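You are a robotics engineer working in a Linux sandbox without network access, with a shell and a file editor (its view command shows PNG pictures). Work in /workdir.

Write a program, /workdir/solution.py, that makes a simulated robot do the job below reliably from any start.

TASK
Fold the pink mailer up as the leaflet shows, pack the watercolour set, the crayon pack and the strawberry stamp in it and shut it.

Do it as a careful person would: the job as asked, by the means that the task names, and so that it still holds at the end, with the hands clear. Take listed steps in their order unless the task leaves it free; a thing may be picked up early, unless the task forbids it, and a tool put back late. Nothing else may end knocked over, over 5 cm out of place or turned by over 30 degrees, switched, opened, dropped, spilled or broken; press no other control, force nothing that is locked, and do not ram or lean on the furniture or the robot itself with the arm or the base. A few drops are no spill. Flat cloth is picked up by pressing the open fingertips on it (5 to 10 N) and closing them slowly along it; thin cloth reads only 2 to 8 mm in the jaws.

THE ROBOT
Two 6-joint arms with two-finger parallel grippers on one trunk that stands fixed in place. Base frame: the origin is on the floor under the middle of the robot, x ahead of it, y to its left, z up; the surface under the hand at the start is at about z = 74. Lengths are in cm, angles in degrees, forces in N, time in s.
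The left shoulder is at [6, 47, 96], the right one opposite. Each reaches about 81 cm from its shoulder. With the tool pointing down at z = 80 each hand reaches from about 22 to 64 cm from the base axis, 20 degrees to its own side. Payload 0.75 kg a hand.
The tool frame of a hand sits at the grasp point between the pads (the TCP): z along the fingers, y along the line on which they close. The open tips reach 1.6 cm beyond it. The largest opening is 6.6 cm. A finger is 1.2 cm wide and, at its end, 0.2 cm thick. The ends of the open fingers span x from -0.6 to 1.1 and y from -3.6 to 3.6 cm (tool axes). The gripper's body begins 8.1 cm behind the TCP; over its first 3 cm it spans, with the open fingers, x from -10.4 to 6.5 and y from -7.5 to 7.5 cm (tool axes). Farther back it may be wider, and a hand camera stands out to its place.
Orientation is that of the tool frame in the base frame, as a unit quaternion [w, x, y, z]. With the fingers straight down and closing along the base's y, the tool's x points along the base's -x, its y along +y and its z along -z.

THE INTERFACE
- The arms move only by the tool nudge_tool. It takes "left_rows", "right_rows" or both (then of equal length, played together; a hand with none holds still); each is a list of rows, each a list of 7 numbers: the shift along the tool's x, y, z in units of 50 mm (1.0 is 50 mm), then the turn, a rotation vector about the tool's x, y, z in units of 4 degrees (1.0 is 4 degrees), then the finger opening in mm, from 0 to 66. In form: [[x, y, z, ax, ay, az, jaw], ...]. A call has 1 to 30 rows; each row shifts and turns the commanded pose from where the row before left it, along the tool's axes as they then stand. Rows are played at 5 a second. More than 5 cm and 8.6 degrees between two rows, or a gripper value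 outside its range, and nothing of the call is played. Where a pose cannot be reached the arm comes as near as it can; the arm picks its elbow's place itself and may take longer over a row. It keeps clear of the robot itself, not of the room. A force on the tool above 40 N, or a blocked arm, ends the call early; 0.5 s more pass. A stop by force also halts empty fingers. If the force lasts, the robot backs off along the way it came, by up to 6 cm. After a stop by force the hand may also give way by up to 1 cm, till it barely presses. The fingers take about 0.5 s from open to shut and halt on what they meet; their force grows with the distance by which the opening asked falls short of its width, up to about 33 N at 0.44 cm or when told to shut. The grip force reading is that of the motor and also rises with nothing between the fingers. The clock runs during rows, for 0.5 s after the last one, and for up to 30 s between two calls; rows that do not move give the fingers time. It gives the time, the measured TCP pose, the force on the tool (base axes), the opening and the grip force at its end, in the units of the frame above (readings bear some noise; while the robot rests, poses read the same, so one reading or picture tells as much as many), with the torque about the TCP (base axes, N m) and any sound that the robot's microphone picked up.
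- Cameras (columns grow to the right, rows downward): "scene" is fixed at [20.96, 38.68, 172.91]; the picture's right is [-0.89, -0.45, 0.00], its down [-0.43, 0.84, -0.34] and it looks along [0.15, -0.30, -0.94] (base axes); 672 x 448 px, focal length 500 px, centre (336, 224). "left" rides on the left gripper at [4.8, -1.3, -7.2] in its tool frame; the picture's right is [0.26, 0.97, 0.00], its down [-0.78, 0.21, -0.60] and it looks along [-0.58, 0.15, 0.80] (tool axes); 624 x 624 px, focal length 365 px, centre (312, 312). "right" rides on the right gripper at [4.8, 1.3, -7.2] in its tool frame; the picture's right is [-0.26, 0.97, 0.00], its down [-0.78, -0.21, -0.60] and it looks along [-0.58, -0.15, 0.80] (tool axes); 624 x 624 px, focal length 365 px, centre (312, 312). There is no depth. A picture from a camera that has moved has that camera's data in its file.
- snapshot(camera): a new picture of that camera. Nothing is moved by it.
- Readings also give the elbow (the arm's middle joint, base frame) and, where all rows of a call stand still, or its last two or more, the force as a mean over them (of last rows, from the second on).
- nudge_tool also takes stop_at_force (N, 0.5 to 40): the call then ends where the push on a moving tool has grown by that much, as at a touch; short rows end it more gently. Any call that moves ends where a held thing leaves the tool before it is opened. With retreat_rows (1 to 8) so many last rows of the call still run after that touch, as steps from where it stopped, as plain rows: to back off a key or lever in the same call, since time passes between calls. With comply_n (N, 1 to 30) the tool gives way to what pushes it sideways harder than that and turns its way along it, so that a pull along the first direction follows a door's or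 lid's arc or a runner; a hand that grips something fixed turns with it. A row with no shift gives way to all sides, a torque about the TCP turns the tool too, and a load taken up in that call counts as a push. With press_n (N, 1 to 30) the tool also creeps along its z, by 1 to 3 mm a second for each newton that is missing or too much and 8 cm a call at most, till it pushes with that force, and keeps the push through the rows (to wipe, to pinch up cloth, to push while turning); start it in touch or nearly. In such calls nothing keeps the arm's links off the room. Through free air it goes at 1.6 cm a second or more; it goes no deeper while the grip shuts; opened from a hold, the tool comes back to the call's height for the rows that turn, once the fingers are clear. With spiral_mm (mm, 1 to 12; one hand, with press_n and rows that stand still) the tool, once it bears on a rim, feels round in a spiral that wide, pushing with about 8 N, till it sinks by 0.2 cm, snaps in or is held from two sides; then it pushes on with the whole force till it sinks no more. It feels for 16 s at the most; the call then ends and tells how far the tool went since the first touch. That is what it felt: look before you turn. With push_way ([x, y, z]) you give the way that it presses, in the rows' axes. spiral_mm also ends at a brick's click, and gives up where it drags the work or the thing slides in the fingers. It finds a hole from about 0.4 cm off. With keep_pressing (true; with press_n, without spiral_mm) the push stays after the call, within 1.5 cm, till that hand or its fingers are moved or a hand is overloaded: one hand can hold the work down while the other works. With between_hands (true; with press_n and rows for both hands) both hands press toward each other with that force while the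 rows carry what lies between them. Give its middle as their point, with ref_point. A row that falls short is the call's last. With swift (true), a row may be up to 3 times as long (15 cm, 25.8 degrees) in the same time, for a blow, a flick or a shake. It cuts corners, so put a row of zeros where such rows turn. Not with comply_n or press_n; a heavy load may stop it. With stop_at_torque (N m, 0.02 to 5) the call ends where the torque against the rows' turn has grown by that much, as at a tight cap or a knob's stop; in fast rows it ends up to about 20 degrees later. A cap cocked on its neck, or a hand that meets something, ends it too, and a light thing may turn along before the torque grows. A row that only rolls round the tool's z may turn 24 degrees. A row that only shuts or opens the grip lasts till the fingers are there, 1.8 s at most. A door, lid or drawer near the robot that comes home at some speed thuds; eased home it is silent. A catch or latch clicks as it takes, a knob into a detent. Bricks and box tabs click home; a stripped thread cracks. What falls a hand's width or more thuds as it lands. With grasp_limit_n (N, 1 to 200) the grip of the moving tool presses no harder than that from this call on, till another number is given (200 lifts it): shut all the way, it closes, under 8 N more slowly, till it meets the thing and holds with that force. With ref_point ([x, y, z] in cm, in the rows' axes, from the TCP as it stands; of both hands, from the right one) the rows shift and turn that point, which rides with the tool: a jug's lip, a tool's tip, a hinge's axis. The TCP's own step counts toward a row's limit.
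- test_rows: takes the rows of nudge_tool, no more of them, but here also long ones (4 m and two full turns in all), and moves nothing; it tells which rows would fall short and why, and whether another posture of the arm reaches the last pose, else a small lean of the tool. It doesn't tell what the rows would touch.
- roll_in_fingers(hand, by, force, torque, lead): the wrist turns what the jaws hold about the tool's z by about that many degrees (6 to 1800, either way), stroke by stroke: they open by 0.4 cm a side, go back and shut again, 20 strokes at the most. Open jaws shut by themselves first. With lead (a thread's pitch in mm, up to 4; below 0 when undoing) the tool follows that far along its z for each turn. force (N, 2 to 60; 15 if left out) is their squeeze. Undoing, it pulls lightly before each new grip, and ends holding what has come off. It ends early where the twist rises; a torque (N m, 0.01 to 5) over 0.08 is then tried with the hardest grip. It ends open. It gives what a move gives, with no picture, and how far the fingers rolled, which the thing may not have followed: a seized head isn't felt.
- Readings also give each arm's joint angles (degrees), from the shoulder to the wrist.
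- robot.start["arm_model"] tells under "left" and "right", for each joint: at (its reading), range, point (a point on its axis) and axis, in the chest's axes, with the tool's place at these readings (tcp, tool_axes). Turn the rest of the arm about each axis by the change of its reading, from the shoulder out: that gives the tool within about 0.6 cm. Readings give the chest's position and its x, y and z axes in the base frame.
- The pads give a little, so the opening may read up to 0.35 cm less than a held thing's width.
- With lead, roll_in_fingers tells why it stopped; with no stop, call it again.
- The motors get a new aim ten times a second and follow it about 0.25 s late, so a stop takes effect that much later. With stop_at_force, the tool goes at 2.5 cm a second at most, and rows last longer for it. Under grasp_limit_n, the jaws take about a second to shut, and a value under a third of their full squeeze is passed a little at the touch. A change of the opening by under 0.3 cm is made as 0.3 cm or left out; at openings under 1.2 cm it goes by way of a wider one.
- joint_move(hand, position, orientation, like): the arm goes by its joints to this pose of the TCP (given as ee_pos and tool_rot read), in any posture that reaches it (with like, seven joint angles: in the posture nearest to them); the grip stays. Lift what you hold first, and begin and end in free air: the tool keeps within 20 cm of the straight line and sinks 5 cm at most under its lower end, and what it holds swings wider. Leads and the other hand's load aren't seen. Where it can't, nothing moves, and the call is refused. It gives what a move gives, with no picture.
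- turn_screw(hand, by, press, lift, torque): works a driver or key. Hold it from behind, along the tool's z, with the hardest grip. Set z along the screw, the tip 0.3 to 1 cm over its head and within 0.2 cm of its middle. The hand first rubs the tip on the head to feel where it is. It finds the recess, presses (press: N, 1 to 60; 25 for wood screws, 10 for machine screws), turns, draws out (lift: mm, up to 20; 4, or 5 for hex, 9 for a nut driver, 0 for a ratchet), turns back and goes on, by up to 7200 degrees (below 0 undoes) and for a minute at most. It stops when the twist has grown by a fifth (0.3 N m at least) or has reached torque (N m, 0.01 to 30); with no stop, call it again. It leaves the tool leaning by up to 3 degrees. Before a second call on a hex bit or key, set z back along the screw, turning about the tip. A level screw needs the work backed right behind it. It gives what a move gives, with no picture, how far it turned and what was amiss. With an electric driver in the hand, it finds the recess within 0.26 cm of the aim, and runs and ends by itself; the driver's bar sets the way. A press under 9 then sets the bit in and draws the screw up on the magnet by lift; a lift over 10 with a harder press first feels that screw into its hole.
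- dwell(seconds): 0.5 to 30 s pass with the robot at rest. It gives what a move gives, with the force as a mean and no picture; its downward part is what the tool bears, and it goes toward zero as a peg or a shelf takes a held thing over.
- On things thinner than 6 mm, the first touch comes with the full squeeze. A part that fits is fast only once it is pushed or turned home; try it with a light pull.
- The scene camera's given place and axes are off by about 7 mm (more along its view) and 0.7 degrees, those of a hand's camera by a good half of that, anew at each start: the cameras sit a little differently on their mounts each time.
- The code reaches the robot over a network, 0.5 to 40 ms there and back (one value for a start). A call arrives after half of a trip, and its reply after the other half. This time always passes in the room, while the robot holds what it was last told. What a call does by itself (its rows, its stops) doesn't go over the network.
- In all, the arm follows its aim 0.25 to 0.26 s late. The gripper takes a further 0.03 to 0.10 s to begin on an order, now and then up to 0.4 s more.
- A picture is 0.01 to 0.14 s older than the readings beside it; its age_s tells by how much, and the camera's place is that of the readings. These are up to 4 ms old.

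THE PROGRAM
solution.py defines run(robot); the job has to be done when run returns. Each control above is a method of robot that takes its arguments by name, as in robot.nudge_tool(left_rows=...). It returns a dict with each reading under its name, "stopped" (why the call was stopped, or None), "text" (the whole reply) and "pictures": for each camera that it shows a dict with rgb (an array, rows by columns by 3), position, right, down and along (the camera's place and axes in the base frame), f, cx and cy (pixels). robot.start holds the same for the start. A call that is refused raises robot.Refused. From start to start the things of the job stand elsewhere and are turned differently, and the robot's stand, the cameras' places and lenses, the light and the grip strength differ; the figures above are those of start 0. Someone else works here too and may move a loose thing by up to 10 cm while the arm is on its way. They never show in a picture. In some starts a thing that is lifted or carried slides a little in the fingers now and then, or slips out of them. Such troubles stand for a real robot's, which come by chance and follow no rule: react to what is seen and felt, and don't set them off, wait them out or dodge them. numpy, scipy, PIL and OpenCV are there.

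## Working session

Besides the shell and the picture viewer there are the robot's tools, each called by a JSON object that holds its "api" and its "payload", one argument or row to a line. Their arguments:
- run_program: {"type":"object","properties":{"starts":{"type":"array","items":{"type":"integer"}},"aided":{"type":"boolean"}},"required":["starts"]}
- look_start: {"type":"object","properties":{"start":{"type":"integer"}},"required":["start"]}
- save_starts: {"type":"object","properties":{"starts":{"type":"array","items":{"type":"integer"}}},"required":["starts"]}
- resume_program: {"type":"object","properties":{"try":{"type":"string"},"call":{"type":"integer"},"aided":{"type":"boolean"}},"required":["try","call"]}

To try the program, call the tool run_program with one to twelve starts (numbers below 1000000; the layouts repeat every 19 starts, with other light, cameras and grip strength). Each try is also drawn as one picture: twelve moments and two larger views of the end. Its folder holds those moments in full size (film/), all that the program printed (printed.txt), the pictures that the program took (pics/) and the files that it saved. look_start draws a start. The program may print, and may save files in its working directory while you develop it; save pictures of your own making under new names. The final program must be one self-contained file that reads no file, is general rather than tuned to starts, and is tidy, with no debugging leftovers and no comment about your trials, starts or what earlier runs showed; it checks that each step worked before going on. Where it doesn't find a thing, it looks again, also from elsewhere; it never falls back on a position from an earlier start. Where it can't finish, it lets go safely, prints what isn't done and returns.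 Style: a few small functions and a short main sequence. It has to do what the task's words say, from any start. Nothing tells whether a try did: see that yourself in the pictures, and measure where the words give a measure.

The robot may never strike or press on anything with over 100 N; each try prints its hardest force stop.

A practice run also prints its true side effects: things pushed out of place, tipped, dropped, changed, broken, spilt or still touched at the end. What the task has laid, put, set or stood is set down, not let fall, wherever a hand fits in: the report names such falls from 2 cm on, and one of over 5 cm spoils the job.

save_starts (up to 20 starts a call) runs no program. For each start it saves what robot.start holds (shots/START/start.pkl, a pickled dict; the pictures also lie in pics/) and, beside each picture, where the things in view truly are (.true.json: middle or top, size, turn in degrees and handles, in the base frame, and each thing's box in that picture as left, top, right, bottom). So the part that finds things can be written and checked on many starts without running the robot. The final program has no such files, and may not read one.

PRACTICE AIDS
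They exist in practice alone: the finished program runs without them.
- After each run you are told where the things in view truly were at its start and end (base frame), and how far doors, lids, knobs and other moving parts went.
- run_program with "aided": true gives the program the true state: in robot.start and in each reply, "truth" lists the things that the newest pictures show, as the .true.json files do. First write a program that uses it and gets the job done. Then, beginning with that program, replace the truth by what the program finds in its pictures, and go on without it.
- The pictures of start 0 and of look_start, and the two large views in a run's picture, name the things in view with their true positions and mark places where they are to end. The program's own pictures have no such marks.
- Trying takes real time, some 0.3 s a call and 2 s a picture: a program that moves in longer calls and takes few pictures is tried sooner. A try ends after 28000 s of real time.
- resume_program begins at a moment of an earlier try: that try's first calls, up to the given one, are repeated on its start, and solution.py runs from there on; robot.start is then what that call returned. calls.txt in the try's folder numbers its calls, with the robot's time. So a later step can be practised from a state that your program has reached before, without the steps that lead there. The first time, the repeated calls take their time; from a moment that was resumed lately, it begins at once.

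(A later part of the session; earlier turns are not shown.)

```bash
cd /workdir; cat src/c_vision.py src/d_setup.py
```

```text
# ---------------------------------------------------------------- the mailer's shape

CARD = 0.3  # thickness
HALF_DEPTH, HALF_WIDTH, HEIGHT = 6.65, 10.83, 6.8


def mirrored(half):
    return half + [(u, -v) for u, v in reversed(half)]


def panel_table():
    """name: (parent, point on its crease, crease axis for folding up, outline in the flat blank)."""
    panels = {
        "base": (None, (0, 0), X, mirrored([(-6.65, 10.83), (6.65, 10.83)])),
        "front": ("base", (-6.65, 0), Y, mirrored([(-13.3, 1.2), (-13.3, 10.5), (-6.65, 10.5)]) + [(-12.4, 0)]),
        "back": ("base", (6.65, 0), -Y, mirrored([(6.65, 10.5), (13.45, 10.5)])),
        "lid": ("back", (13.45, 0), -Y, mirrored([(13.45, 9.7), (26.15, 9.7)])),
        "tuck": ("lid", (26.15, 0), -Y, mirrored([(26.15, 9.23), (30.5, 9.23), (31.9, 8.65), (32.5, 7.27)])),
    }
    ear = [(6.85, 10.5), (6.9, 16.65), (11.77, 16.65), (13.07, 14.1), (13.25, 10.5)]
    wing = [(13.6, 9.7), (14.5, 11.97), (15.95, 13.5), (17.8, 14.8), (19.3, 15.53), (23.7, 15.53), (25.7, 9.7)]
    for s in (1, -1):
        for name, parent, v, outline in (
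                ("front ear", "front", 10.5, [(-u, v) for u, v in ear]),
                ("back ear", "back", 10.5, ear),
                ("wing", "lid", 9.7, wing),
                ("outer", "base", 10.83, [(-6.7, 10.83), (-6.7, 17.65), (6.7, 17.65), (6.7, 10.83)]),
                ("top", ("outer", s), 17.65, [(-6.4, 17.65), (-6.4, 18.34), (6.4, 18.34), (6.4, 17.65)]),
                ("inner", ("top", s), 18.34, [(-6.35, 18.34), (-6.1, 24.87), (6.1, 24.87), (6.35, 18.34)])):
            panels[name, s] = (parent, (0, s * v), s * X, [(a, s * b) for a, b in outline])
    return {name: (parent, vec(*point, CARD / 2), axis, np.array([(u, v, CARD / 2) for u, v in outline]))
            for name, (parent, point, axis, outline) in panels.items()}


PANELS = panel_table()
SLOTS = [np.array([(u + a, v + b, CARD / 2) for a, b in ((-1.35, -0.2), (1.35, -0.2), (1.35, 0.2), (-1.35, 0.2))])
         for u in (-3.4, 3.4) for v in (-10.14, 10.14)]


class Mailer:
    """Where the mailer lies and how far each crease is folded."""

    def __init__(self, x, y, yaw):
        self.state = {"x": x, "y": y, "yaw": yaw, **{name: 0.0 for name in PANELS}}

    def but(self, changes):
        """The same mailer with some entries of its state changed."""
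        other = Mailer(0, 0, 0)
        other.state = {**self.state, **changes}
        return other

    def frame(self):
        return vec(self.state["x"], self.state["y"], TABLE), rot(Z, self.state["yaw"])

    def placements(self):
        """name: (turn, shift) that take a panel from the flat blank to the base frame."""
        origin, turn = self.frame()
        placed = {None: (turn, origin)}
        for name, (parent, point, axis, _) in PANELS.items():
            turn, shift = placed[parent]
            fold = turn @ rot(axis, self.state[name])
            placed[name] = fold, shift + turn @ point - fold @ point
        return placed

    def touch(self, point, z, y, jaw=SHUT, finger=0, push=(0, 0, 0)):
        """The pose with a fingertip (1 or -1 along y; 0: their middle) resting on a point; all in the mailer's frame."""
        origin, turn = self.frame()
        tool = turn @ axes(z, y)
        tip = tool @ vec(0.25, finger * jaw / 20, 1.6) - Z * (np.abs(tool[2, :2]) @ (0.6, 0.2))
        return Pose(origin + turn @ point - tip, tool, jaw, turn @ push)

    def pinch(self, name, point, z, y, jaw=SHUT):
        """The pose with the TCP at a point (u, v) of a panel; point and tool axes are given as in the flat blank."""
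        turn, shift = self.placements()[name]
        return Pose(shift + turn @ vec(*point, CARD / 2), turn @ axes(z, y), jaw)

    def outlines(self):
        """The corners of the panels, then those of the slots."""
        placed = self.placements()
        shapes = [(name, panel[3]) for name, panel in PANELS.items()] + [("base", slot) for slot in SLOTS]
        return [outline @ placed[name][0].T + placed[name][1] for name, outline in shapes]

    def edge_points(self):
        corners = np.vstack(self.outlines())
        return corners[EDGE_FROM] + (corners[EDGE_TO] - corners[EDGE_FROM]) * EDGE_SHARE[:, None]


def edge_samples(spacing=0.6):
    """For points spread along all edges: the corners they lie between and how far along."""
    samples, first = [], 0
    for outline in Mailer(0, 0, 0).outlines():
        for i, j in zip(range(len(outline)), np.roll(range(len(outline)), -1)):
            n = int(np.linalg.norm(outline[j] - outline[i]) / spacing)
            samples += [(first + i, first + j, (k + 0.5) / n) for k in range(n if n > 1 else 0)]
        first += len(outline)
    return (np.array(column) for column in zip(*samples))


EDGE_FROM, EDGE_TO, EDGE_SHARE = edge_samples()


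# ---------------------------------------------------------------- pictures

CAMERA_PLACE = vec(4.82, -1.27, -7.22)  # of the left hand, in its tool frame; the right one is mirrored
CAMERA_AXES = axes(vec(-0.578, 0.152, 0.802), vec(-0.775, 0.204, -0.597))


class View:
    """A picture, and the calibrated camera that took it."""

    def __init__(self, rig, arm=None):
        name = arm.name if arm else "scene"
        reply = rig.robot.snapshot(camera=name)
        picture = reply["pictures"][name]
        rig.truth = reply.get("truth")  #DEV
        self.rig, self.arm, self.rgb, self.f = rig, arm, picture["rgb"], picture["f"]
        self.centre = vec(picture["cx"], picture["cy"]) - 0.5
        self.given = np.array(picture["position"]), axes(picture["along"], np.array(picture["down"]))
        self.read = arm.read.copy() if arm else None
        self.aim()

    def aim(self):
        """Work out the camera's true place and axes from the present calibration."""
        if self.arm:
            mirror = vec(1, self.arm.side, 1)
            p, tool = forward(self.arm.side, self.read + self.arm.offset)
            self.place = p + tool @ (CAMERA_PLACE * mirror + self.arm.mount[:3])
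            self.axes = tool @ from_rotvec(self.arm.mount[3:]) @ (
                CAMERA_AXES * mirror[:, None] * vec(self.arm.side, 1, 1))
        else:
            self.place = self.given[0] + self.rig.scene_mount[:3]
            self.axes = from_rotvec(self.rig.scene_mount[3:]) @ self.given[1]

    def depth(self, points):
        return (points - self.place) @ self.axes[:, 2]

    def project(self, points):
        seen = (points - self.place) @ self.axes
        return seen[..., :2] / np.maximum(seen[..., 2:], 0.5) * self.f + self.centre

    def colours(self):
        """How pink each pixel is (below 0: the blue table), and whether it shows something other than the robot."""
        r, g, b = cv2.split(cv2.GaussianBlur(self.rgb.astype(np.float32), (0, 0), 0.8))
        pink = np.minimum(r - g, r + b - 2 * g + 10) / (r + g + b + 60)
        return pink, (r + g + b > 330) | (b - r > 0.09 * (r + g + b) + 12) | (pink > 0.075) & (r - g > 20)

    def plan(self, image, height, middle, reach, scale):
        """An image of this view as seen from above on a level plane: rows along x, columns along y."""
        ticks = np.arange(-reach * scale, reach * scale + 1) / scale
        x, y = np.meshgrid(ticks + middle[0], ticks + middle[1], indexing="ij")
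        points = np.stack([x, y, np.full_like(x, height)], -1)
        pixels = np.where(self.depth(points)[..., None] > 1, self.project(points), -9).astype(np.float32)
        return cv2.remap(image, pixels[..., 0], pixels[..., 1], cv2.INTER_LINEAR)

    def silhouette(self, mailer):
        mask = np.zeros(self.rgb.shape[:2], np.uint8)
        for i, outline in enumerate(mailer.outlines()):
            if self.depth(outline).min() > 0.5 or i < len(PANELS):
                corners = np.clip(self.project(in_front(outline, self)), -3e3, 3e3)
                if len(corners) > 2 and (i < len(PANELS) or not mailer.state["front"]):
                    cv2.fillPoly(mask, [np.round(corners * 8).astype(np.int32)], int(i < len(PANELS)), shift=3)
        return mask


def in_front(outline, view, near=2.0):
    """The part of a polygon that lies in front of the camera."""
    kept, depth = [], view.depth(outline) - near
    for a, b, da, db in zip(outline, np.roll(outline, -1, 0), depth, np.roll(depth, -1)):
        if da > 0:
            kept.append(a)
        if da * db < 0:
            kept.append(a + (b - a) * da / (da - db))
    return np.reshape(kept, (-1, 3))


def sample(image, pixels):
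    return map_coordinates(image, [pixels[..., 1], pixels[..., 0]], order=1, output=np.float32)


def match_edges(view, mailer, reach):
    """Seek the mailer's outline within `reach` pixels of where it is expected: (samples, pixels, normals)."""
    corners, points = np.vstack(mailer.outlines()), mailer.edge_points()
    pixels = view.project(points)
    along = view.project(points + (corners[EDGE_TO] - corners[EDGE_FROM]) * 0.01) - pixels
    normals = along[:, ::-1] * vec(1, -1) / (np.linalg.norm(along, axis=1, keepdims=True) + 1e-9)
    mask = view.silhouette(mailer)
    sides = sample(mask, pixels - 2 * normals) - sample(mask, pixels + 2 * normals)
    inside = np.all((pixels > 4) & (pixels < np.array(mask.shape[::-1]) - 5), axis=1)
    index = np.flatnonzero((np.abs(sides) > 0.7) & inside & (view.depth(points) > 3))
    normals = normals[index] * np.sign(sides[index])[:, None]
    steps = np.arange(-reach - 4, reach + 5)
    lines = pixels[index, None] + normals[:, None] * steps[:, None]
    pink, clear = (sample(image, lines) for image in view.colours())
    fits = (pink[:, 1:-7] > 0.045) & (clear[:, 1:-7] > 0.9) & (
        (pink[:, 7:-1] < 0.02) & (clear[:, 7:-1] > 0.9) | (pink[:, 6:-2] < 0.0) & (clear[:, 6:-2] > 0.9))
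    drop = (pink[:, 2:-6] + pink[:, 3:-5] - pink[:, 5:-3] - pink[:, 6:-2]) / 2
    score = drop * fits / (1 + (steps[4:-4] / reach) ** 2)
    best, rows = np.clip(score.argmax(1), 1, 2 * reach - 1), np.arange(len(index))
    before, at, after = (np.maximum(drop[rows, best + k], 0) for k in (-1, 0, 1))
    shift = steps[4:-4][best] + (after - before) / (before + at + after + 1e-9)
    found = score.max(1) > 0.03
    return index[found], (pixels[index] + normals * shift[:, None])[found], normals[found]


def fit_edges(views, mailer, start, spread, apply, reaches, extra=lambda: ()):
    """Adjust values, which `apply` puts into effect, till the outline matches. Gives the pixel errors left."""
    values = start
    for reach in reaches:
        apply(values)
        matches = [match_edges(view, mailer, reach) for view in views]

        def errors(trial):
            apply(trial)
            points = mailer.edge_points()
            return np.concatenate([((view.project(points[index]) - pixels) * normals).sum(1)
                                   for view, (index, pixels, normals) in zip(views, matches)])

        def cost(trial):
            e = errors(trial) / max(reach / 5, 1)
            return np.r_[np.sign(e) * np.sqrt(np.log1p(e * e)), (trial - start) / spread * 2, extra()]

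        values = least_squares(cost, values, x_scale=spread, max_nfev=8).x
    return errors(values)


def fit_mailer(views, mailer, spread, reaches=(30, 18, 10, 6, 4)):
    """Refine those entries of the mailer's state that `spread` names, each uncertain by about that much."""
    def apply(values):
        mailer.state.update(zip(spread, values))

    start = vec(*(mailer.state[name] for name in spread))
    return fit_edges(views, mailer, start, vec(*spread.values()), apply, reaches)


def scan(views, mailer, name, angles):
    """Set a crease to that one of the angles at which the mailer covers the most pink and the least else."""
    votes = [np.where(pink > 0.04, 1, -1) * clear for pink, clear in (view.colours() for view in views)]
    mailer.state[name] = max(angles, key=lambda angle: sum(
        (view.silhouette(mailer.but({name: angle})) * vote).sum() for view, vote in zip(views, votes)))


def find_blank(view):
    """Match the flat blank's shape against the pink in the scene picture."""
    scale, middle, reach = 2, (38, 5), 70
    pink, clear = view.colours()
    votes = view.plan(np.where(pink > 0.05, 1, -1).astype(np.float32) * clear, TABLE, middle, reach, scale)
    best = (0, None)
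    for yaw in range(-180, 180, 3):
        shape = np.zeros((72 * scale + 1,) * 2, np.float32)
        for outline in Mailer(36, 36, yaw).outlines()[:len(PANELS)]:
            cv2.fillPoly(shape, [np.round(outline[:, 1::-1] * scale).astype(np.int32)], 1)
        shape = 2 * shape - cv2.dilate(shape, np.ones((9, 9)))
        _, score, _, (column, row) = cv2.minMaxLoc(cv2.matchTemplate(votes, shape, cv2.TM_CCORR))
        if score > best[0]:
            best = score, Mailer(middle[0] - reach + row / scale + 36, middle[1] - reach + column / scale + 36, yaw)
    return best[1] if best[0] > 600 * scale ** 2 else None


FINGERTIPS = np.array([[0.82, -3.3, 1.6], [0.82, 3.3, 1.6]])  # the corners next to the camera, with open jaws


def find_fingertips(views):
    """The pixels of both fingertips: the fingers are what stays dark in all of one hand's pictures."""
    dark = cv2.GaussianBlur(np.max([view.rgb for view in views], axis=(0, 3)), (0, 0), 0.8) < 120
    rows, columns = np.nonzero(dark)
    pixels, side, found = np.c_[columns, rows].astype(float), views[0].arm.side, []
    for tip, way in zip(expected_fingertips(views[0])[::side], (vec(0.7 * side, -0.7), vec(-0.15 * side, -1))):
        near = pixels[np.linalg.norm(pixels - tip, axis=1) < 70]
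        found.append(near[np.argsort(near @ way)[-3:]].mean(0) + way if len(near) > 3 else tip)
    return np.array(found[::side])


def expected_fingertips(view):
    p, tool = forward(view.arm.side, view.read + view.arm.offset)
    return view.project(p + FINGERTIPS @ tool.T)


def calibrate(rig, mailer, views):
    """Fit the joints' offsets, the cameras' mounts and the blank's place to pictures of the flat blank."""
    own = [[view for view in views if view.arm is arm] for arm in rig.arms]
    tips = [find_fingertips(group) for group in own]

    def apply(values):
        mailer.state.update(zip(("x", "y", "yaw"), values))
        (rig.scene_mount, rig.left.offset, rig.left.mount, rig.right.offset,
         rig.right.mount) = values[3:].reshape(5, 6).copy()
        for view in views:
            view.aim()

    def tip_errors():
        return np.ravel([expected_fingertips(group[0]) - pixels for group, pixels in zip(own, tips)]) * 1.5

    start = np.r_[[mailer.state[name] for name in ("x", "y", "yaw")], np.zeros(30)]
    spread = np.r_[3, 3, 3, [0.7] * 6, [0.8, 0.6, 0.6, 3, 2, 4, *[0.35] * 6] * 2]
    errors = fit_edges(views, mailer, start, spread, apply, (70, 50, 35, 20, 10, 6, 4), tip_errors)
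    print("calib", len(errors), np.median(np.abs(errors)).round(2), np.mean(np.abs(errors) < 1.5).round(2), "tips", (tip_errors() / 1.5).round(1), [round(mailer.state[k], 2) for k in ("x", "y", "yaw")])  #DEV
    print(" scene", rig.scene_mount.round(2), "\n", *[(a.offset.round(2), a.mount.round(2)) for a in rig.arms])  #DEV
    return len(errors) > 600 and np.median(np.abs(errors)) < 1.0


# ---------------------------------------------------------------- getting ready

PARKED = vec(8, 12, 78, 0, 90, 8)  # joint readings with the hand up and out of the scene camera's way


def park(rig, *arms):
    rig.play({arm: arm.sweep(PARKED, arm.jaw) for arm in arms or rig.arms})


def viewpoint(arm, target, heading, lean, facing, distance):
    """Joint readings at which the hand's camera, turned toward `facing`, looks at the target; or None."""
    tool = axes(leaning(heading, lean), rot(Z, facing) @ Y)
    mirror = vec(1, arm.side, 1)
    p = target - tool @ (CAMERA_AXES[:, 2] * mirror * distance + CAMERA_PLACE * mirror)
    return arm.joints(p, tool) if p[2] > TABLE + 8 and min(p[0], p[0] - 14 * tool[0, 2]) > 30 else None


def survey(rig, arm, mailer, count=7):
    """Pictures of the flat blank from postures that differ as much as possible."""
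    origin, turn = mailer.frame()
    target = origin + turn @ vec(6, 0, 0)
    options = [viewpoint(arm, target, heading, lean, facing, distance)
               for heading in range(0, 360, 45) for lean in (10, 25, 40) for facing in range(0, 360, 30)
               for distance in (24, 30, 36)]
    options = np.array([q for q in options if q is not None and abs(q[3]) < 60 and 30 < q[4] and abs(q[5]) < 150
                        and (forward(arm.side, q)[1] @ CAMERA_AXES[:, 2])[2] < -0.75 and forward(arm.side, q)[0][0] < 50])
    weight = vec(2, 1, 1, 1.5, 1, 0.5)
    chosen = [options[np.argmin(np.abs((options - options.mean(0)) * weight).sum(1))]]
    while len(chosen) < count:
        chosen.append(options[np.argmax(np.min([np.linalg.norm((options - q) * weight, axis=1) for q in chosen], 0))])
    views = []
    for q in sorted(chosen, key=lambda q: q[5]):
        rig.play({arm: arm.sweep(q, OPEN)})
        views.append(View(rig, arm))
    park(rig, arm)
    return views


def get_ready(rig):
    """Find the blank and calibrate arms and cameras on it."""
    park(rig)
    scene = View(rig)
    mailer = find_blank(scene)
    if mailer is None:
        raise Trouble("the flat mailer isn't in view")
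    fit_mailer([scene], mailer, {"x": 2, "y": 2, "yaw": 3}, (8, 4))
    views = [scene] + survey(rig, rig.left, mailer) + survey(rig, rig.right, mailer)
    rig.views = views  #DEV
    if not calibrate(rig, mailer, views):
        raise Trouble("the cameras' pictures don't agree")
    return mailer
```

```bash
cd /workdir; cat src/e_fold.py; cat dev/e23.py; cat dev/devlib.py
```

```text
# ---------------------------------------------------------------- folding

PLACE = ("x", "y", "yaw")
CLEAR_OF_LID = -1.5  # u at which an upright hand works with its camera toward the open lid


def look(rig, mailer, *creases):
    """Update the mailer's place, and the angles of these creases, from a scene picture."""
    view = View(rig)
    place = {"x": 1.5, "y": 1.5, "yaw": 4}
    fit_mailer([view], mailer, place, (20, 12, 8))
    for name in creases:
        scan([view], mailer, name, range(0, 100, 4))
    bent = [name for name in PANELS if mailer.state[name] or name in creases]
    errors = fit_mailer([view], mailer, {**place, **dict.fromkeys(bent, 6)}, (12, 8, 4))
    report(rig, mailer, view, errors, bent)  #DEV


def slide(rig, mailer, goal):
    """Slide the mailer to (x, y, yaw) with the left fingertips pressed on its bottom."""
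    arm = rig.left
    for _ in range(4):
        start = vec(*(mailer.state[name] for name in PLACE))
        if np.all(np.abs(goal - start) < (1, 1, 3)):
            return
        hold(rig, arm, mailer, (-0.3, -2.5), 28, 52)
        path = [press(mailer.but(dict(zip(PLACE, start + (goal - start) * share))), arm, (-0.3, -2.5), 28, 52, 5)
                for share in np.linspace(0, 1, 7)]
        rig.move({arm: path})
        for _ in range(2):
            arm.sag = arm.sag + (arm.goal().p - arm.pose()[0]) * (1, 1, 0)
            rig.move({arm: path[-1:] * 2})
        where(rig, mailer, "slid", arm)  #DEV
        mailer.state.update(zip(PLACE, goal))
        arm.sag = np.zeros(3)
        let_go(rig, arm)
        look(rig, mailer)
    raise Trouble("the mailer doesn't slide into place")


class Lever:
    """Poses in which the trailing finger of an open hand pries up a panel by its edge."""

    def __init__(self, mailer, name, edge, aside=0, finger=1):
        _, hinge, axis, _ = PANELS[name]
        self.mailer, self.out, self.finger = mailer, np.cross(Z, axis), finger
        self.radius = (vec(*edge, 0) - hinge) @ self.out
        self.hinge = vec(*edge, 0) - self.radius * self.out
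        self.fingers = rot(self.out, aside) @ (-cos(8) * Z - sin(8) * self.out)

    def at(self, angle, below=0.0, squeeze=0.0, down=0.0, off=0.0):
        """With the edge at this angle, the fingertip lower than it and `off` farther out, squeezing along the panel."""
        way, normal = cos(angle) * self.out + sin(angle) * Z, cos(angle) * Z - sin(angle) * self.out
        point = self.hinge + self.radius * way + below * self.fingers + off * self.out
        lift = 2 * normal if squeeze and not down else 0
        return self.mailer.touch(point, self.fingers, self.out * self.finger, OPEN, self.finger, lift - squeeze * way - down * Z)

    def near(self, angle):
        """Poses in free air that lead to the edge."""
        below = min(self.radius * sin(angle), 1.5)
        return [self.at(angle, -12, off=-3), self.at(angle, -3, off=-0.5),
                self.at(angle, min(below, self.radius * sin(angle) - 1.2), off=1)]

    def stroke(self, start, end):
        """Poses that take up the edge and raise it. Off the table only the friction of a hard squeeze can do that."""
        below = min(self.radius * sin(start), 1.5)
        down, squeeze = (4, 8) if below < 0.6 else (0, 5)
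        return [self.at(start, below, 0, down, 0.7), self.at(start, below, squeeze, down)] + [
            self.at(angle, below, np.interp(angle, (45, 80), (squeeze, 1))) for angle in np.linspace(start, end, 13)[1:]]

    def away(self, angle):
        return [self.at(0.8 * angle, 1), self.at(0.5 * angle, 1, off=1), self.at(0.5 * angle, -3, off=0.5),
                self.at(0.5 * angle, -10, off=-3)]


def press(mailer, arm, spot, lean, jaw, load):
    """The pose that presses the mailer on the table at (u, v), the hand leaning out to its own side."""
    return mailer.touch((*spot, CARD), leaning(-90 * arm.side, lean), X * arm.side, jaw, 0, (0, 0, -load))


def hold(rig, arm, mailer, spot, lean=45, jaw=20):
    pose = press(mailer, arm, spot, lean, jaw, 10)
    rig.approach({arm: [pose.shifted(Z).backed(12), pose.shifted(Z)]})
    rig.move({arm: [pose.shifted(0), pose]}, 0.5)


def let_go(rig, arm):
    rig.move({arm: [arm.goal().shifted(0), arm.goal().shifted(Z), arm.goal().backed(12).shifted(Z)]})
    park(rig, arm)


def pry(rig, arm, lever, start, end):
    """Raise a panel from one angle to another, while the other hand holds the mailer down in line with the push."""
    other = rig.other(arm)
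    rig.approach({arm: lever.near(start)})
    stroke, held = lever.stroke(start, end), other.goal()
    rig.move({arm: stroke, other: [held._replace(push=held.push - pose.push * (0.25, 0.25, 0)) for pose in stroke]}, 0.4)
    truth(rig, "lifted", arm); where(rig, lever.mailer)  #DEV


def raise_panel(rig, arm, mailer, name, edge, spot, enough, lean=45):
    """Pry a panel up, again and again, till it stays at least so far up."""
    for _ in range(5):
        start = max(mailer.state[name], 0)
        if start >= enough:
            return
        end, lever = 40 if start < 8 else 85, Lever(mailer, name, edge)
        hold(rig, rig.other(arm), mailer, spot, lean)
        pry(rig, arm, lever, start, end)
        rig.wait(2)
        rig.move({arm: lever.away(end)})
        park(rig, arm)
        let_go(rig, rig.other(arm))
        look(rig, mailer, name)
    raise Trouble(f"the {name} doesn't come up")


def swing_back_wall(rig, mailer, angle):
    """Take the left wing and swing the lid with the back wall up to this angle."""
    start, wing = mailer.state["back"], mailer.state["wing", 1]

    def grip(back, jaw=SHUT, lead=0):
        swung = mailer.but({"back": back, ("wing", 1): np.interp(back, (start, start + 55), (wing, 0))})
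        pose = swung.pinch(("wing", 1), (22, 14), -Y, Z, jaw)
        return pose._replace(tool=rot(mailer.frame()[1][:, 1], lead) @ pose.tool)

    left, right = rig.arms
    hold(rig, right, mailer, (4.5, -19))
    rig.approach({left: [grip(start, 40).backed(10), grip(start, 40).backed(4)]})
    rig.move({left: [grip(start, 40), *[grip(start)] * 3]})
    truth(rig, "pinched"); where(rig, mailer)  #DEV
    rig.move({left: [grip(back, SHUT, -8) for back in np.linspace(start, angle, 20)[1:]]}, 0.8)
    truth(rig, "swung"); where(rig, mailer)  #DEV
    rig.wait(6)
    rest = 0.55 * angle
    rig.move({left: [grip(back) for back in np.linspace(angle, rest, 8)]})
    rig.move({left: [grip(rest, 45), grip(rest, 45).backed(8)]})
    park(rig, left)
    let_go(rig, right)
    mailer.state.update({"back": rest, ("wing", 1): 15})
    look(rig, mailer, "back", ("wing", 1))


def fold_front_wall(rig, mailer):
    """Pry the front wall up and push it well over."""
    left, right = rig.arms
    for _ in range(3):
        raise_panel(rig, left, mailer, "front", (-13.3, -3.5), (2, -6.5), 12)
        if mailer.state["front"] > 72:
            return
        lever = Lever(mailer, "front", (-13.3, -2.3), 21)
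        hold(rig, right, mailer, (2.5, -9.5))
        pry(rig, left, lever, mailer.state["front"], 137)
        rig.wait(6)
        truth(rig, "over", left); where(rig, mailer)  #DEV
        rig.move({left: [lever.at(angle, 1.5) for angle in (120, 100, 80, 65)] + [lever.at(65, -7)]})
        park(rig, left)
        let_go(rig, right)
        look(rig, mailer, "front")
    raise Trouble("the front wall doesn't stay up")


def turn_ear(rig, arm, mailer, wall, angle=148):
    """Push an ear round its crease with one finger of the open hand, well past square."""
    ear, end = (wall + " ear", arm.side), 1 if wall == "back" else -1

    def push(turned, off=0.4):
        state = {ear: turned, wall: np.interp(turned, (0, 90), (mailer.state[wall], 90))}
        turn, shift = mailer.but({**dict.fromkeys(PLACE, 0), **state}).placements()[ear]
        point = shift + turn @ vec(8.8 * end, 14.8 * arm.side, -off) - TABLE * Z
        heading = arm.side * np.interp(turned, (-20, 0, 40, 140), (-78, -92, -92, -84 + 8 * end))
        lean = 42 if wall == "back" else np.interp(turned, (-20, 60), (22, 42))
        return mailer.touch(point, leaning(heading, lean), level(heading - 90), OPEN, -arm.side * end)

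    start, off = (0, 2.4) if wall == "back" else (-20, 3.5)  # pushing the front wall over bends its ears outward
    if mailer.state[ear] > 45:
        start, off = 45, 1.5
    rig.approach({arm: [push(start, off).backed(10), push(start, off)]})
    rig.move({arm: [push(turned) for turned in np.linspace(start, angle, 13)]}, 0.8)
    rig.wait(4)
    truth(rig, "ear", arm); where(rig, mailer)  #DEV
    rig.move({arm: [push(turned) for turned in np.linspace(angle, 70, 6)] + [push(70).backed(10)]})
    mailer.state[ear] = 82
    truth(rig, "after", arm)  #DEV


def fold_ears(rig, mailer):
    for arm in rig.arms:
        if mailer.state["back ear", arm.side] > 60: continue  #DEV
        hold(rig, rig.other(arm), mailer, (-0.6, -4.5 - 2 * arm.side), 32, 52)
        for wall in ("front", "back"):
            turn_ear(rig, arm, mailer, wall)
        park(rig, arm)
        let_go(rig, rig.other(arm))
        look(rig, mailer)


def lift_flap(rig, arm, mailer):
    """Raise a side flap whose edge is already off the table till it stands."""
    s = arm.side
    curl = mailer.state["top", s] + mailer.state["inner", s]
    inner, whole = (Lever(mailer, (name, s), (CLEAR_OF_LID, edge * s), 0, -s) for name, edge in (("inner", 24.87), ("outer", 23.3)))
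    rig.approach({arm: inner.near(curl)})
    rig.move({arm: inner.stroke(curl, 48)}, 0.4)
    truth(rig, "curled", arm); where(rig, mailer)  #DEV
    rig.move({arm: [whole.at(angle, np.interp(angle, (30, 60, 90), (1.5, 2, 4.5))) for angle in range(30, 91, 5)]}, 0.6)
    rig.wait(3)
    truth(rig, "lifted", arm); where(rig, mailer)  #DEV
    rig.move({arm: [whole.at(80, 3), whole.at(55, 1), whole.at(55, -8)]})


def astride(mailer, side, height, jaw, load=0):
    """The pose with the fingers on both sides of a side wall, the camera toward the lid."""
    return mailer.touch((CLEAR_OF_LID, 10.45 * side, height), -Z, -Y, jaw, 0, (0, 0, -load))


def roll_side(rig, arm, mailer):
    """One finger rolls the inner wall over the ears and pushes its foot home; the other keeps the outer wall upright."""
    s = arm.side

    def poses(*path):  # v and w of the leading fingertip, lean, opening
        return [mailer.touch((CLEAR_OF_LID, v * s, w), leaning(-90 * s, lean), -Y, jaw, s) for v, w, lean, jaw in path]

    rig.approach({arm: poses((24, 15, 18, 66), (22, 8, 20, 66))})
    rig.move({arm: poses((17, 9, 22, 66), (13, 10.2, 26, 66), (10.3, 10.5, 26, 66), (8.4, 10.1, 26, 66),
                         (6.8, 8.6, 26, 66), (6.2, 6.7, 26, 58), (6.5, 5.1, 22, 49), (6.7, 3.2, 12, 44),
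                         (7.2, 1.6, 3, 39), (7.3, 0.1, 0, 37))}, 0.5)
    truth(rig, "low", arm); where(rig, mailer, "", arm)  #DEV
    rig.move({arm: poses((10, 0.2, 0, 10), *[(10.45, 0.3, 0, SHUT)] * 3)}, 0.25)
    truth(rig, "shut", arm); where(rig, mailer, "", arm)  #DEV
    rig.move({arm: poses((8.5, 0.6, 0, 36), (6, 1.5, 3, 66), (5.6, 5, 14, 66), (6.2, 9, 24, 66), (9, 12, 24, 66))}, 0.6)
    truth(rig, "open", arm)  #DEV


def lock_side(rig, arm, mailer):
    """Press on top of a side wall; tell whether its tabs clicked."""
    def top(height, load=0):
        return mailer.touch((CLEAR_OF_LID, 10.2 * arm.side, height), leaning(-90 * arm.side, 24), -Y, SHUT, 0, (0, 0, -load))

    rig.move({arm: [top(10), top(7.3)]})
    rig.move({arm: [top(7, 13), top(7, 13), top(7.3), top(12)]}, 0.5)
    truth(rig, "pressed", arm)  #DEV
    return "click" in rig.reply["text"]


def grip_wall(rig, arm, mailer):
    """Take a finished side wall in the jaws."""
    above, low = (astride(mailer, arm.side, height, 40) for height in (10, 4.5))
    rig.approach({arm: [above.shifted(6 * Z - 2 * X), above]})
    rig.move({arm: [low] + [low._replace(jaw=SHUT)] * 3})


def carry(rig, arm, mailer, goal):
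    """Slide the mailer to (x, y, yaw) by the side wall in the jaws, and hold it down there."""
    mailer.state.update(zip(PLACE, goal))
    rig.move({arm: [astride(mailer, arm.side, 4.5, SHUT, load) for load in (3, 10)]})


def square_walls(rig, arm, mailer):
    """Lay the fingers across the two ears of this side and draw them down, so that front and back wall stand upright."""
    def across(height, jaw, load=0):
        return mailer.touch((0, 8.6 * arm.side, height), leaning(-90 * arm.side, 72), X * arm.side, jaw, 0, (0, 0, -load))

    rig.approach({arm: [across(13, OPEN).backed(5), across(8, OPEN)]})
    rig.move({arm: [across(6.8, OPEN), across(6.5, OPEN, 3), across(6.2, 48, 5), across(5.8, 32, 7),
                    across(5.5, 22, 6)]}, 0.3)
def run(robot):
    rig, m = at(robot, '055_start5', 250)
    left, right = rig.arms
    roll_side(rig, right, m)
    print('locked', lock_side(rig, right, m))
    park(rig, right)
    let_go(rig, left)
    m.state.update({'front': 90, 'back': 90, **{(k, -1): 90 for k in ('outer', 'top', 'inner', 'front ear', 'back ear')}})
    look(rig, m)
    grip_wall(rig, right, m)
    carry(rig, right, m, (36, 0, 0))
    where(rig, m, '', right)
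    look(rig, m)
    s = 1; arm = left
    lever = Lever(m, ('inner', s), (-1.5, 24.87 * s), 0, -s)
    pry(rig, arm, lever, 0, 45)
    rig.wait(2)
    rig.move({arm: lever.away(45)})
    truth(rig, 'pried', arm, None)
    m.state['top', s] = m.state['inner', s] = 7
    lift_flap(rig, arm, m)
    truth(rig, 'end', arm, None)

import pickle, os, sys, time
np.set_printoptions(precision=2, suppress=True, linewidth=200)
class Counted:
    def __init__(self, robot, n=0):
        self._r, self.n, self.start, self.Refused = robot, n, robot.start, robot.Refused
    def __getattr__(self, name):
        f = getattr(self._r, name)
        def g(**k):
            self.n += 1
            return f(**k)
        return g
def checkpoint(tag, rig, mailer, **extra):
    d = dict(arms=[dict(a.__dict__) for a in rig.arms], rig={k: v for k, v in rig.__dict__.items() if k not in ('robot', 'left', 'right', 'arms', 'views', 'reply', 'm')}, mailer=dict(mailer.__dict__), n=rig.robot.n, extra=extra)
    pickle.dump(d, open(f'ck_{tag}.pkl', 'wb')); print('CHECKPOINT', tag, 'call', rig.robot.n)
def restore(robot, path):
    d = pickle.load(open(path, 'rb'))
    rig = Rig.__new__(Rig); rig.__dict__.update(d['rig']); rig.robot = Counted(robot, d['n']) if robot else None
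    rig.arms = []
    for a in d['arms']:
        arm = Arm.__new__(Arm); arm.push = np.zeros(3); arm.__dict__.update(a); rig.arms.append(arm)
    rig.left, rig.right = rig.arms
    m = Mailer(0, 0, 0); m.__dict__.update(d['mailer'])
    return rig, m
def overlay(view, mailer, name=None):
    im = view.rgb.copy()
    for o in mailer.outlines():
        o = in_front(o, view)
        if len(o) > 2: cv2.polylines(im, [np.round(np.clip(view.project(o), -3e3, 3e3) * 8).astype(np.int32)], True, (0, 255, 0), 1, cv2.LINE_AA, 3)
    if name: cv2.imwrite(name, im[..., ::-1])
    return im
def dump_views(name, views, mailer):
    pickle.dump(([dict({k: v for k, v in v.__dict__.items() if k not in ('rig', 'arm')}, armname=v.arm.name if v.arm else None) for v in views], dict(mailer.state)), open(name, 'wb'))
def load_views(name, rig):
    ds, st = pickle.load(open(name, 'rb')); out = []
    for d in ds:
        v = View.__new__(View); v.__dict__.update(d); v.rig = rig; v.arm = getattr(rig, d['armname']) if d['armname'] else None; out.append(v)
    m = Mailer(0, 0, 0); m.state.update(st)
    return out, m
def short(n):
    w = n.replace('pink mailer', '').split()
    return ''.join(x[0] for x in w).upper() if len(w) > 1 else (w[0] if w else 'box')
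KEYS = {'front ear': 'front ear', 'back ear': 'back ear', 'lid wing': 'wing', 'outer wall': 'outer', 'wall top': 'top', 'inner wall': 'inner'}
def true_state(T, yaw0):
    st = {}; axis = {}; piv = {}; cen = {}
    for t in T:
        if t['name'] == 'pink mailer': st.update(x=t['centre'][0], y=t['centre'][1], yaw=wrap(t['yaw'] + 90), tilt=t['tilt'])
        if 'now' in t and t['name'].startswith('pink'):
            w = t['name'].replace('pink mailer ', '').split(); s = {'left': 1, 'right': -1}.get(w[0])
            key = (KEYS[' '.join(w[1:])], s) if s else {'front wall': 'front', 'back wall': 'back', 'lid': 'lid'}.get(' '.join(w), 'tuck')
            st[key] = t['now']; axis[key] = np.array(t['axis']) * (s or 1); piv[key] = np.array(t['pivot']); cen[key] = np.array(t['centre'])
    Tm = rot(Z, st.get('yaw', yaw0))
    def elev(name):
        for s in (1, -1):
            if (name, s) in axis: a = Tm.T @ axis[name, s]; return np.degrees(np.arctan2(a[2], a[0]))
    if 'back' not in st and elev('back ear') is not None: st['back'] = elev('back ear')
    if 'front' not in st and elev('front ear') is not None: st['front'] = -elev('front ear')
    if 'lid' not in st and 'back' in st and elev('wing') is not None: st['lid'] = wrap(elev('wing') - st['back'])
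    for s in (1, -1):
        for k in ('top', 'inner'):
            if (k, s) in piv and ('outer', s) not in st and k == 'top' and 'x' in st:
                a = Tm.T @ (piv[k, s] - (st['x'], st['y'], 74.15)); st['outer', s] = np.degrees(np.arctan2(a[2], a[1] * s - 10.83))
    return st
def show(st):
    n = lambda k: k if isinstance(k, str) else 'LR'[k[1] < 0] + ''.join(w[0] for w in k[0].split())
    return ' '.join(f"{n(k)}={v:.{1 if k in ('x', 'y') else 0}f}" for k, v in st.items() if abs(v) > 2.5 or k in ('x', 'y', 'yaw'))
def truth(rig, tag='', *arms):
    T = []
    for a in arms or (None,): v = View(rig, a); T += rig.truth or []
    st = true_state(T, rig.m.state['yaw']); rig.true = st
    print(f'[{tag}] #{rig.robot.n}', show({k: st[k] for k in ['x', 'y', 'yaw', 'tilt', *PANELS] if k in st}))
    return v
def where(rig, mailer, tag='', *arms):
    o, T = mailer.frame()
    print(f'  ({tag})', *[f"{a.name[0]} miss {(T.T @ (a.pose()[0] - a.goal()[0])).round(1)} {np.linalg.norm(to_rotvec(a.pose()[1].T @ a.goal()[1])):.0f}deg F {a.force.round()} w {a.width}" for a in arms or rig.arms])
def tipat(arm, m, finger=0):
    o, T = m.frame(); p, R = arm.pose()
    return T.T @ (p + R @ vec(0.25, finger * arm.width / 2, 1.6) - o)
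def relook(rig, m, tag='', arms=(None,), extra={}):
    v = truth(rig, tag, *arms[::-1])
    m.state.update({k: x for k, x in rig.true.items() if k != 'tilt'})
    e = fit_mailer([v], m, {'x': 1, 'y': 1, 'yaw': 3, **extra}, (12, 8, 4))
    print('    fit', len(e), np.median(np.abs(e)).round(2), np.round([m.state[k] for k in ('x', 'y', 'yaw', *extra)], 2))
    return v
STATES = {}
def _state(rig):
    import copy
    return copy.deepcopy(dict(arms=[dict(a.__dict__) for a in rig.arms], rig={k: v for k, v in rig.__dict__.items() if k not in ('robot', 'left', 'right', 'arms', 'views', 'reply', 'm', 'truth')}, mailer=dict(rig.m.__dict__), n=rig.robot.n))
def _save(rig):
    if getattr(rig, 'm', None) is not None and hasattr(rig.robot, 'n'):
        STATES[rig.robot.n] = _state(rig); pickle.dump(STATES, open('states.pkl', 'wb'))
_play = Rig.play
def _play2(self, tracks, **o):
    _save(self); r = _play(self, tracks, **o); _save(self); return r
Rig.play = _play2
def at(robot, name, n):
    """state of try `name` after call n"""
    S = pickle.load(open(f'/workdir/runs/{name}/states.pkl', 'rb'))
    k = max(k for k in S if k <= n); d = S[k]; d['n'] = n
    pickle.dump(d, open('/tmp/_ck.pkl', 'wb'))
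    rig, m = restore(robot, '/tmp/_ck.pkl'); STATES.update({j: s for j, s in S.items() if j < k})
    return rig, m
_restore = restore
def restore(robot, path):
    rig, m = _restore(robot, path); rig.m = m; return rig, m

_update = Rig.update
def _update2(self, reply):
    _update(self, reply)
    for l in reply['text'].split('\n'):
        if any(w in l for w in ('sound', 'click', 'heard', 'thud', 'microphone')): print('  SOUND', self.robot.n if hasattr(self.robot, 'n') else '', l[:150])
Rig.update = _update2
def report(rig, m, view, errors, creases):
    st = true_state(rig.truth or [], m.state['yaw']); rig.true = st
    print(f'[look] #{rig.robot.n}', show({k: m.state[k] for k in ('x', 'y', 'yaw', *creases)}), f'n={len(errors)} e={np.median(np.abs(errors)):.2f} | true', show({k: st[k] for k in ['x', 'y', 'yaw', 'tilt', *PANELS] if k in st}))
    _save(rig)
```

```bash
cd /workdir; cat dev/e24.py; echo ------; cat dev/dry.py dev/dryf.sh dev/clear.py dev/search.py; echo -----; cat last.sh dev/mont.py dev/crop.py; ls runs | tail -5; cat runs/060_start5/printed.txt | head -60
```

```text
def run(robot):
    rig, m = at(robot, '055_start5', 255)
    arm = rig.right; s = -1
    def P(v, w, lean, jaw): return m.touch((0, v * s, w), leaning(-90 * s, lean), -Y, jaw, s)
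    def say(tag): truth(rig, tag, arm); where(rig, m, rig.reply.get('right_finger_force'), arm)
    rig.move({arm: [P(6.7, 3.2, 12, 44), P(7.2, 1.6, 3, 39), P(7.3, 0.1, 0, 37)]}, 0.5); say('low')
    for jaw in (24, 16, 10):
        rig.move({arm: [P(11 - jaw / 10, 0.2, 0, jaw)]}, 0.25); say(f'jaw {jaw}')
    rig.move({arm: [astride(m, s, 0.3, SHUT)] * 3}); say('shut')
    rig.move({arm: [astride(m, s, 0.8, 36)] * 3}); say('open')
------
"""kinematic dry run of solution.py: catches unreachable poses, typos and tight clearances"""
import sys, os, io, contextlib, traceback
os.makedirs('/tmp/dry', exist_ok=True); os.chdir('/tmp/dry')
g = {'__name__': 'sol', 'DRY': True}
exec(compile(open('/workdir/solution.py').read(), 'solution.py', 'exec'), g)
exec(open('/workdir/dev/clear.py').read(), g)
np = g['np']; LIM = float(sys.argv[1]) if len(sys.argv) > 1 else 1.2
class Fake:
    start = {}; Refused = Exception
    def __getattr__(self, n): return lambda **k: {}
margins = []; notes = {}
def play(self, tracks, carrying=False, **o):
    where = [f for f in traceback.extract_stack() if f.filename == 'solution.py' and f.name not in ('move', 'approach', 'park', 'run')][-2:]
    tag = '/'.join(f'{f.name}:{f.lineno}' for f in where)
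    n = max(len(t) for t in tracks.values())
    for i in range(n):
        for arm, track in tracks.items():
            q, jaw, arm.push = track[min(i, len(track) - 1)]
            arm.aim = arm.read = q; arm.jaw = jaw; arm.width = jaw / 10
            d = np.minimum(q - g['JOINT_LOW'], g['JOINT_HIGH'] - q); margins.append((round(d.min()), tag, arm.name, int(d.argmin()) + 1, q.round(0)))
        if LIM > 0 and (i % 2 == 0 or i == n - 1):
            for arm in tracks:
                other = self.left if arm is self.right else self.right
                O = np.vstack(list(g['hand_points'](other, other.aim, other.jaw).values()))
                for k, c in g['clearances'](self, self.m, arm, arm.aim, arm.jaw, O).items():
                    if c < (LIM + 1.5 if k[1] in ('plate', 'other hand') else LIM - 0.7 if k[0] == 'finger' else LIM): d = notes.setdefault((tag, arm.name[0]), {}); d[k] = min(c, d.get(k, 9))
    self.reply = {'text': '', 'stopped': None}
    return True
g["Rig"].align = lambda s: None; g["Rig"].play = play; g['Rig'].update = lambda s, r: None
for n in ('truth', 'relook', 'checkpoint', 'where', 'look', 'check', 'report'): g[n] = lambda *a, **k: None
def look(rig, m, *creases):
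    for c in creases:
        if c in LOOK: m.state[c] = LOOK[c].pop(0) if LOOK[c] else m.state[c]
LOOK = g.get('DRY_LOOK', {}); g['look'] = look
g.update(g.get('DRY_STUBS', {}))
buf = io.StringIO()
try:
    with contextlib.redirect_stdout(buf): g['run'](Fake())
    print('dry ok; least margin', min(margins, key=lambda x: x[0]) if margins else None)
except Exception:
    print(''.join(l for l in traceback.format_exc().splitlines(True)[-12:] if '^^' not in l and '~~' not in l))
for (tag, a), d in notes.items(): print(tag, a, '; '.join(f"{k[0]}-{k[1] if isinstance(k[1], str) else k[1][0] + ' ' + 'LR'[k[1][1] < 0]} {c:.1f}" for k, c in d.items()))
#!/bin/bash
cd /workdir; ./build.sh $1 && python3 dev/dry.py $2 | grep -v '^drag:.*\(dummy-wing\|finger-back ear\|rail-plate 2\)'
"""hand model and clearances (dev only); exec'd into the solution's globals"""
def _box(x, y, z, s=1.0):
    g = np.stack(np.meshgrid(*[np.linspace(a, b, max(2, int((b - a) / s) + 1)) for a, b in (x, y, z)], indexing='ij'), -1)
    k = np.ones(g.shape[:3], bool); k[1:-1, 1:-1, 1:-1] = False
    return g[k]
_BODY = {'rail': _box((-2.3, 2.3), (-7.5, 7.5), (-11.1, -8.1)), 'cam': _box((2, 6.5), (-3, 3), (-11, -6.8)), 'dummy': _box((-10.4, -2), (-2.6, 2.6), (-13, -8.1)), 'wrist': _box((-3, 3), (-3, 3), (-23, -11), 1.5)}
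def hand_points(arm, q, jaw):
    p, T = forward(arm.side, q + arm.offset); parts = dict(_BODY)
    t = np.linspace(0.35, 1, 8)
    parts['finger'] = np.array([(0.25 + a * (0.6 + 1.1 * k), s * (jaw / 20 + b * (0.2 + 2.2 * k)), 1.6 - 9.7 * k) for k in t for a in (-1, 1) for b in (0, 1) for s in (-1, 1)])
    out = {k: p + v @ T.T for k, v in parts.items()}
    w = p - T[:, 2] * WRIST_TO_TCP; qq = q + arm.offset
    e = vec(6, 47 * arm.side, 96) + rot(Z, -arm.side * qq[0]) @ rot(Y, qq[1] + ELBOW_BEND) @ Z * UPPER_ARM
    out['forearm'] = np.array([w + (e - w) * k + d * 3 for k in np.linspace(0, 0.7, 12) for d in np.vstack([np.eye(3), -np.eye(3)])])
    return out
def _poly_dist(P, outline):
    a, b = outline, np.roll(outline, -1, 0); d = b - a
    t = np.clip(((P[:, None, :2] - a[:, :2]) * d[:, :2]).sum(-1) / (d[:, :2] ** 2).sum(-1), 0, 1)
    dist = np.linalg.norm(P[:, None, :2] - a[:, :2] - t[..., None] * d[:, :2], axis=-1).min(1)
    cross = ((a[:, 1] > P[:, None, 1]) != (b[:, 1] > P[:, None, 1])) & (P[:, None, 0] < a[:, 0] + (P[:, None, 1] - a[:, 1]) * d[:, 0] / (d[:, 1] + 1e-12))
    return np.hypot(np.where(cross.sum(1) % 2, 0, dist), P[:, 2] - 0.15)
def clearances(rig, m, arm, q, jaw, others):
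    out = {}; H = hand_points(arm, q, jaw); pl = m.placements()
    for part, P in H.items():
        if part != 'finger': out[part, 'table'] = P[:, 2].min() - TABLE
        out[part, 'plate'] = np.hypot(np.maximum(P[:, 0] - 19.5, 0), np.maximum(np.maximum(P[:, 2] - 89, 84 - P[:, 2]), 0)).min()
        for name, (_, _, _, o) in PANELS.items():
            T, s = pl[name]
            if abs(T[2, 2]) > 0.999 and abs((s + T @ o[0])[2] - TABLE) < 0.5: continue
            out[part, name] = _poly_dist((P - s) @ T, o).min()
        if others is not None: out[part, 'other hand'] = np.linalg.norm(P[::3, None] - others[::3], axis=-1).min()
    return out
"""offline search helpers: from search import *"""
import os, itertools
os.makedirs('/tmp/dry', exist_ok=True); os.chdir('/tmp/dry')
exec(open('/workdir/dev/all.py').read()); exec(open('/workdir/dev/clear.py').read())
def fresh(name='040_start5', n=156):
    rig, m = at(None, name, n)
    for a in rig.arms: a.offset = np.zeros(6)
    return rig, m
def margin(arm, pose):
    q = inverse(arm.side, pose.p, pose.tool)
    if q is None: return -99, None
    w = np.linalg.norm(pose.p - pose.tool[:, 2] * WRIST_TO_TCP - vec(6, 47 * arm.side, 96))
    return min(np.minimum(q - JOINT_LOW - (0, 0, 0, 0, 4, 0), JOINT_HIGH - q).min(), (60.6 - w) * 5), q
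def judge(rig, cases, skip=lambda k: False, other=None, need=8):
    """cases: (arm, mailer, pose). gives (least clearance, what, least joint margin)"""
    ms = [margin(a, p) for a, m, p in cases]
    jm = min(x[0] for x in ms)
    if jm < need: return -99, 'reach', jm
    worst = (99, None)
    for (a, m, p), (_, q) in zip(cases, ms):
        O = other(a) if other else None
        for k, c in clearances(rig, m, a, q, p.jaw, O).items():
            if skip(k): continue
            c = c + 1.0 if k[0] == 'finger' else c - 1 if k[1] in ('plate', 'other hand') else c
            if c < worst[0]: worst = (c, (a.name, k))
    return round(worst[0], 1), worst[1], round(jm)
-----
#!/bin/bash
d=$(ls -d /workdir/runs/*/ | tail -1); echo $d; grep -v '^   settle' $d/printed.txt | tail -n ${1:-60}
import sys
from PIL import Image, ImageDraw
def mont(files,out='/tmp/m.png',cols=3,rot=True,scale=1.0):
    ims=[]
    for f in files:
        im=Image.open(f).convert('RGB')
        if rot and im.size[0]==im.size[1]: im=im.rotate(180)
        if scale!=1: im=im.resize((int(im.size[0]*scale),int(im.size[1]*scale)),Image.LANCZOS)
        ImageDraw.Draw(im).text((3,3),f.split('/')[-1],fill=(255,255,0))
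        ims.append(im)
    w=max(i.size[0] for i in ims);h=max(i.size[1] for i in ims)
    cols=min(cols,len(ims))
    W=Image.new('RGB',(w*cols,h*((len(ims)+cols-1)//cols)))
    for j,im in enumerate(ims): W.paste(im,((j%cols)*w,(j//cols)*h))
    W.save(out)
if __name__=='__main__':
    mont(sys.argv[4:],sys.argv[1],int(sys.argv[2]),scale=float(sys.argv[3]))
"""crop.py out x0 y0 x1 y1 scale files..."""
import sys
from PIL import Image, ImageDraw
box=tuple(map(int,sys.argv[2:6])); s=float(sys.argv[6]); ims=[]
for f in sys.argv[7:]:
    im=Image.open(f).convert('RGB').crop(box); im=im.resize((int(im.size[0]*s),int(im.size[1]*s)),Image.LANCZOS); ImageDraw.Draw(im).text((3,3),f.split('/')[-1],fill=(255,255,0)); ims.append(im)
c=min(len(ims),max(1,1400//ims[0].size[0])); w,h=ims[0].size
W=Image.new('RGB',(w*c,h*((len(ims)+c-1)//c)))
for j,im in enumerate(ims): W.paste(im,(j%c*w,j//c*h))
W.save(sys.argv[1])
056_start5
057_start5
058_start5
059_start5
060_start5
[low] #255 x=34.1 y=12.3 yaw=-2 front=91 back=88 lid=4 Lfe=86 Lbe=80 Lw=22 Rfe=90 Rbe=90 Ro=90 Rt=99 Ri=57
  () r miss [0.1 0.1 0.1] 0deg F [-10. -20.   3.] w 3.63
[shut] #257 x=34.1 y=12.4 yaw=-2 front=91 back=88 lid=4 Lfe=86 Lbe=81 Lw=22 Rfe=90 Rbe=90 Ro=90 Rt=70 Ri=110
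  () r miss [0.1 0.2 0.1] 0deg F [ 5. 14. -0.] w 0.86
[open] #259 x=34.1 y=12.4 yaw=-2 front=91 back=88 lid=4 Lfe=86 Lbe=81 Lw=22 Rfe=90 Rbe=90 Ro=90 Rt=77 Ri=102
  SOUND 261 heard: click, click
[pressed] #262 x=34.1 y=12.4 yaw=-2 front=91 back=88 lid=4 Lfe=87 Lbe=81 Lw=22 Rfe=90 Rbe=90 Ro=90 Rt=84 Ri=95
locked True
[look] #267 x=33.8 y=12.0 yaw=-3 front=89 back=88 lid=5 Lfe=86 Lbe=80 Lw=22 Rfe=90 Rbe=90 Ro=89 Rt=90 Ri=90 n=271 e=0.05 | true x=34.1 y=12.4 yaw=-2 front=90 back=88 lid=4 Lfe=86 Lbe=80 Lw=22
  () r miss [-0.1  0.2 -0.1] 1deg F [ 8. 14. 22.] w 0.86
[look] #272 x=35.7 y=0.3 yaw=0 front=88 back=88 lid=4 Lfe=86 Lbe=80 Lw=22 Rfe=89 Rbe=90 Ro=91 Rt=90 Ri=90 n=236 e=0.04 | true x=36.1 y=0.6 yaw=1 front=90 back=88 lid=4 Lfe=86 Lbe=80 Rbe=90 Ro=90 Rt=85 Ri=95
[lifted] #278 x=36.2 y=0.3 yaw=0 front=90 back=88 lid=4 Lfe=86 Lbe=80 Lw=22 Lt=30 Li=14 Ro=90 Rt=85 Ri=95
  () l miss [ 0.2 -0.5  0. ] 0deg F [ 0.  6. -6.] w 6.6 r miss [-0.1 -0.1 -0.2] 0deg F [ 0. -2. 18.] w 0.86
[pried] #282 x=36.2 y=0.3 yaw=0 front=90 back=88 lid=4 Lfe=86 Lw=22 Lt=14 Ro=90 Rt=85 Ri=95
[curled] #286 x=36.2 y=0.3 yaw=0 front=90 back=88 lid=4 Lfe=86 Lbe=80 Lw=22 Lo=7 Lt=30 Li=11 Ro=90 Rt=85 Ri=95
  () l miss [ 0.1 -0.5  0.1] 1deg F [-2.  4. -6.] w 6.6 r miss [-0.1 -0.  -0.2] 0deg F [ 0. -3. 18.] w 0.86
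[lifted] #289 x=36.2 y=0.3 yaw=0 front=90 back=84 Lfe=90 Lbe=90 Lw=72 Lo=90 Li=-9 Rfe=90 Ro=90 Rt=85 Ri=95
  () l miss [0.3 0.4 0.1] 1deg F [-10.  17.   7.] w 6.6 r miss [-0.  -0.1 -0.2] 0deg F [-0. -3. 16.] w 0.86
[end] #292 x=36.1 y=0.4 yaw=1 front=90 back=87 lid=3 Lw=32 Lo=48 Lt=7 Rfe=90 Ro=90 Rt=86 Ri=95
```

View /workdir/start0/pics/000_scene.png

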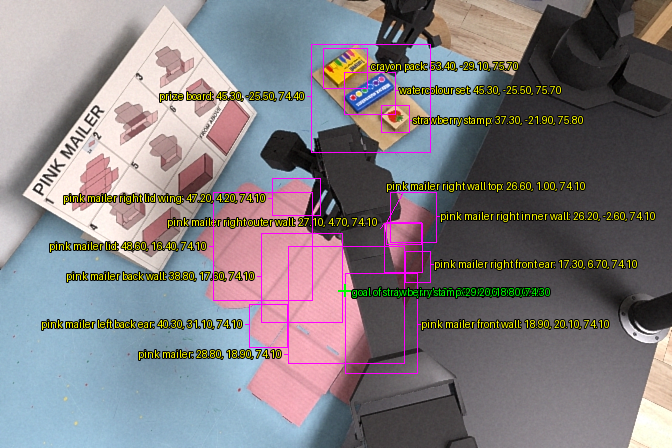

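```bash
cd /workdir; ls runs/060_start5 runs/060_start5/pics | head -60; ls runs/060_start5/film | tail -3
```

```text
runs/060_start5:
calls.txt
film
film.png
pics
printed.txt
solution.py
states.pkl

runs/060_start5/pics:
309_scene.json
309_scene.png
314_right.json
314_right.png
316_right.json
316_right.png
318_right.json
318_right.png
321_right.json
321_right.png
327_scene.json
327_scene.png
332_scene.json
332_scene.png
338_left.json
338_left.png
341_left.json
341_left.png
342_scene.json
342_scene.png
346_left.json
346_left.png
349_left.json
349_left.png
351_left.json
351_left.png
352_scene.json
352_scene.png
09_810s.png
10_810s.png
11_810s.png
```

```bash
cd /workdir; python3 dev/mont.py /tmp/m.png 2 1.0 runs/060_start5/pics/332_scene.png runs/060_start5/pics/352_scene.png runs/060_start5/film/08*.png runs/060_start5/film/11*.png; python3 -c "
from PIL import Image; print(Image.open('/tmp/m.png').size)"
```

```text
(1344, 896)
```

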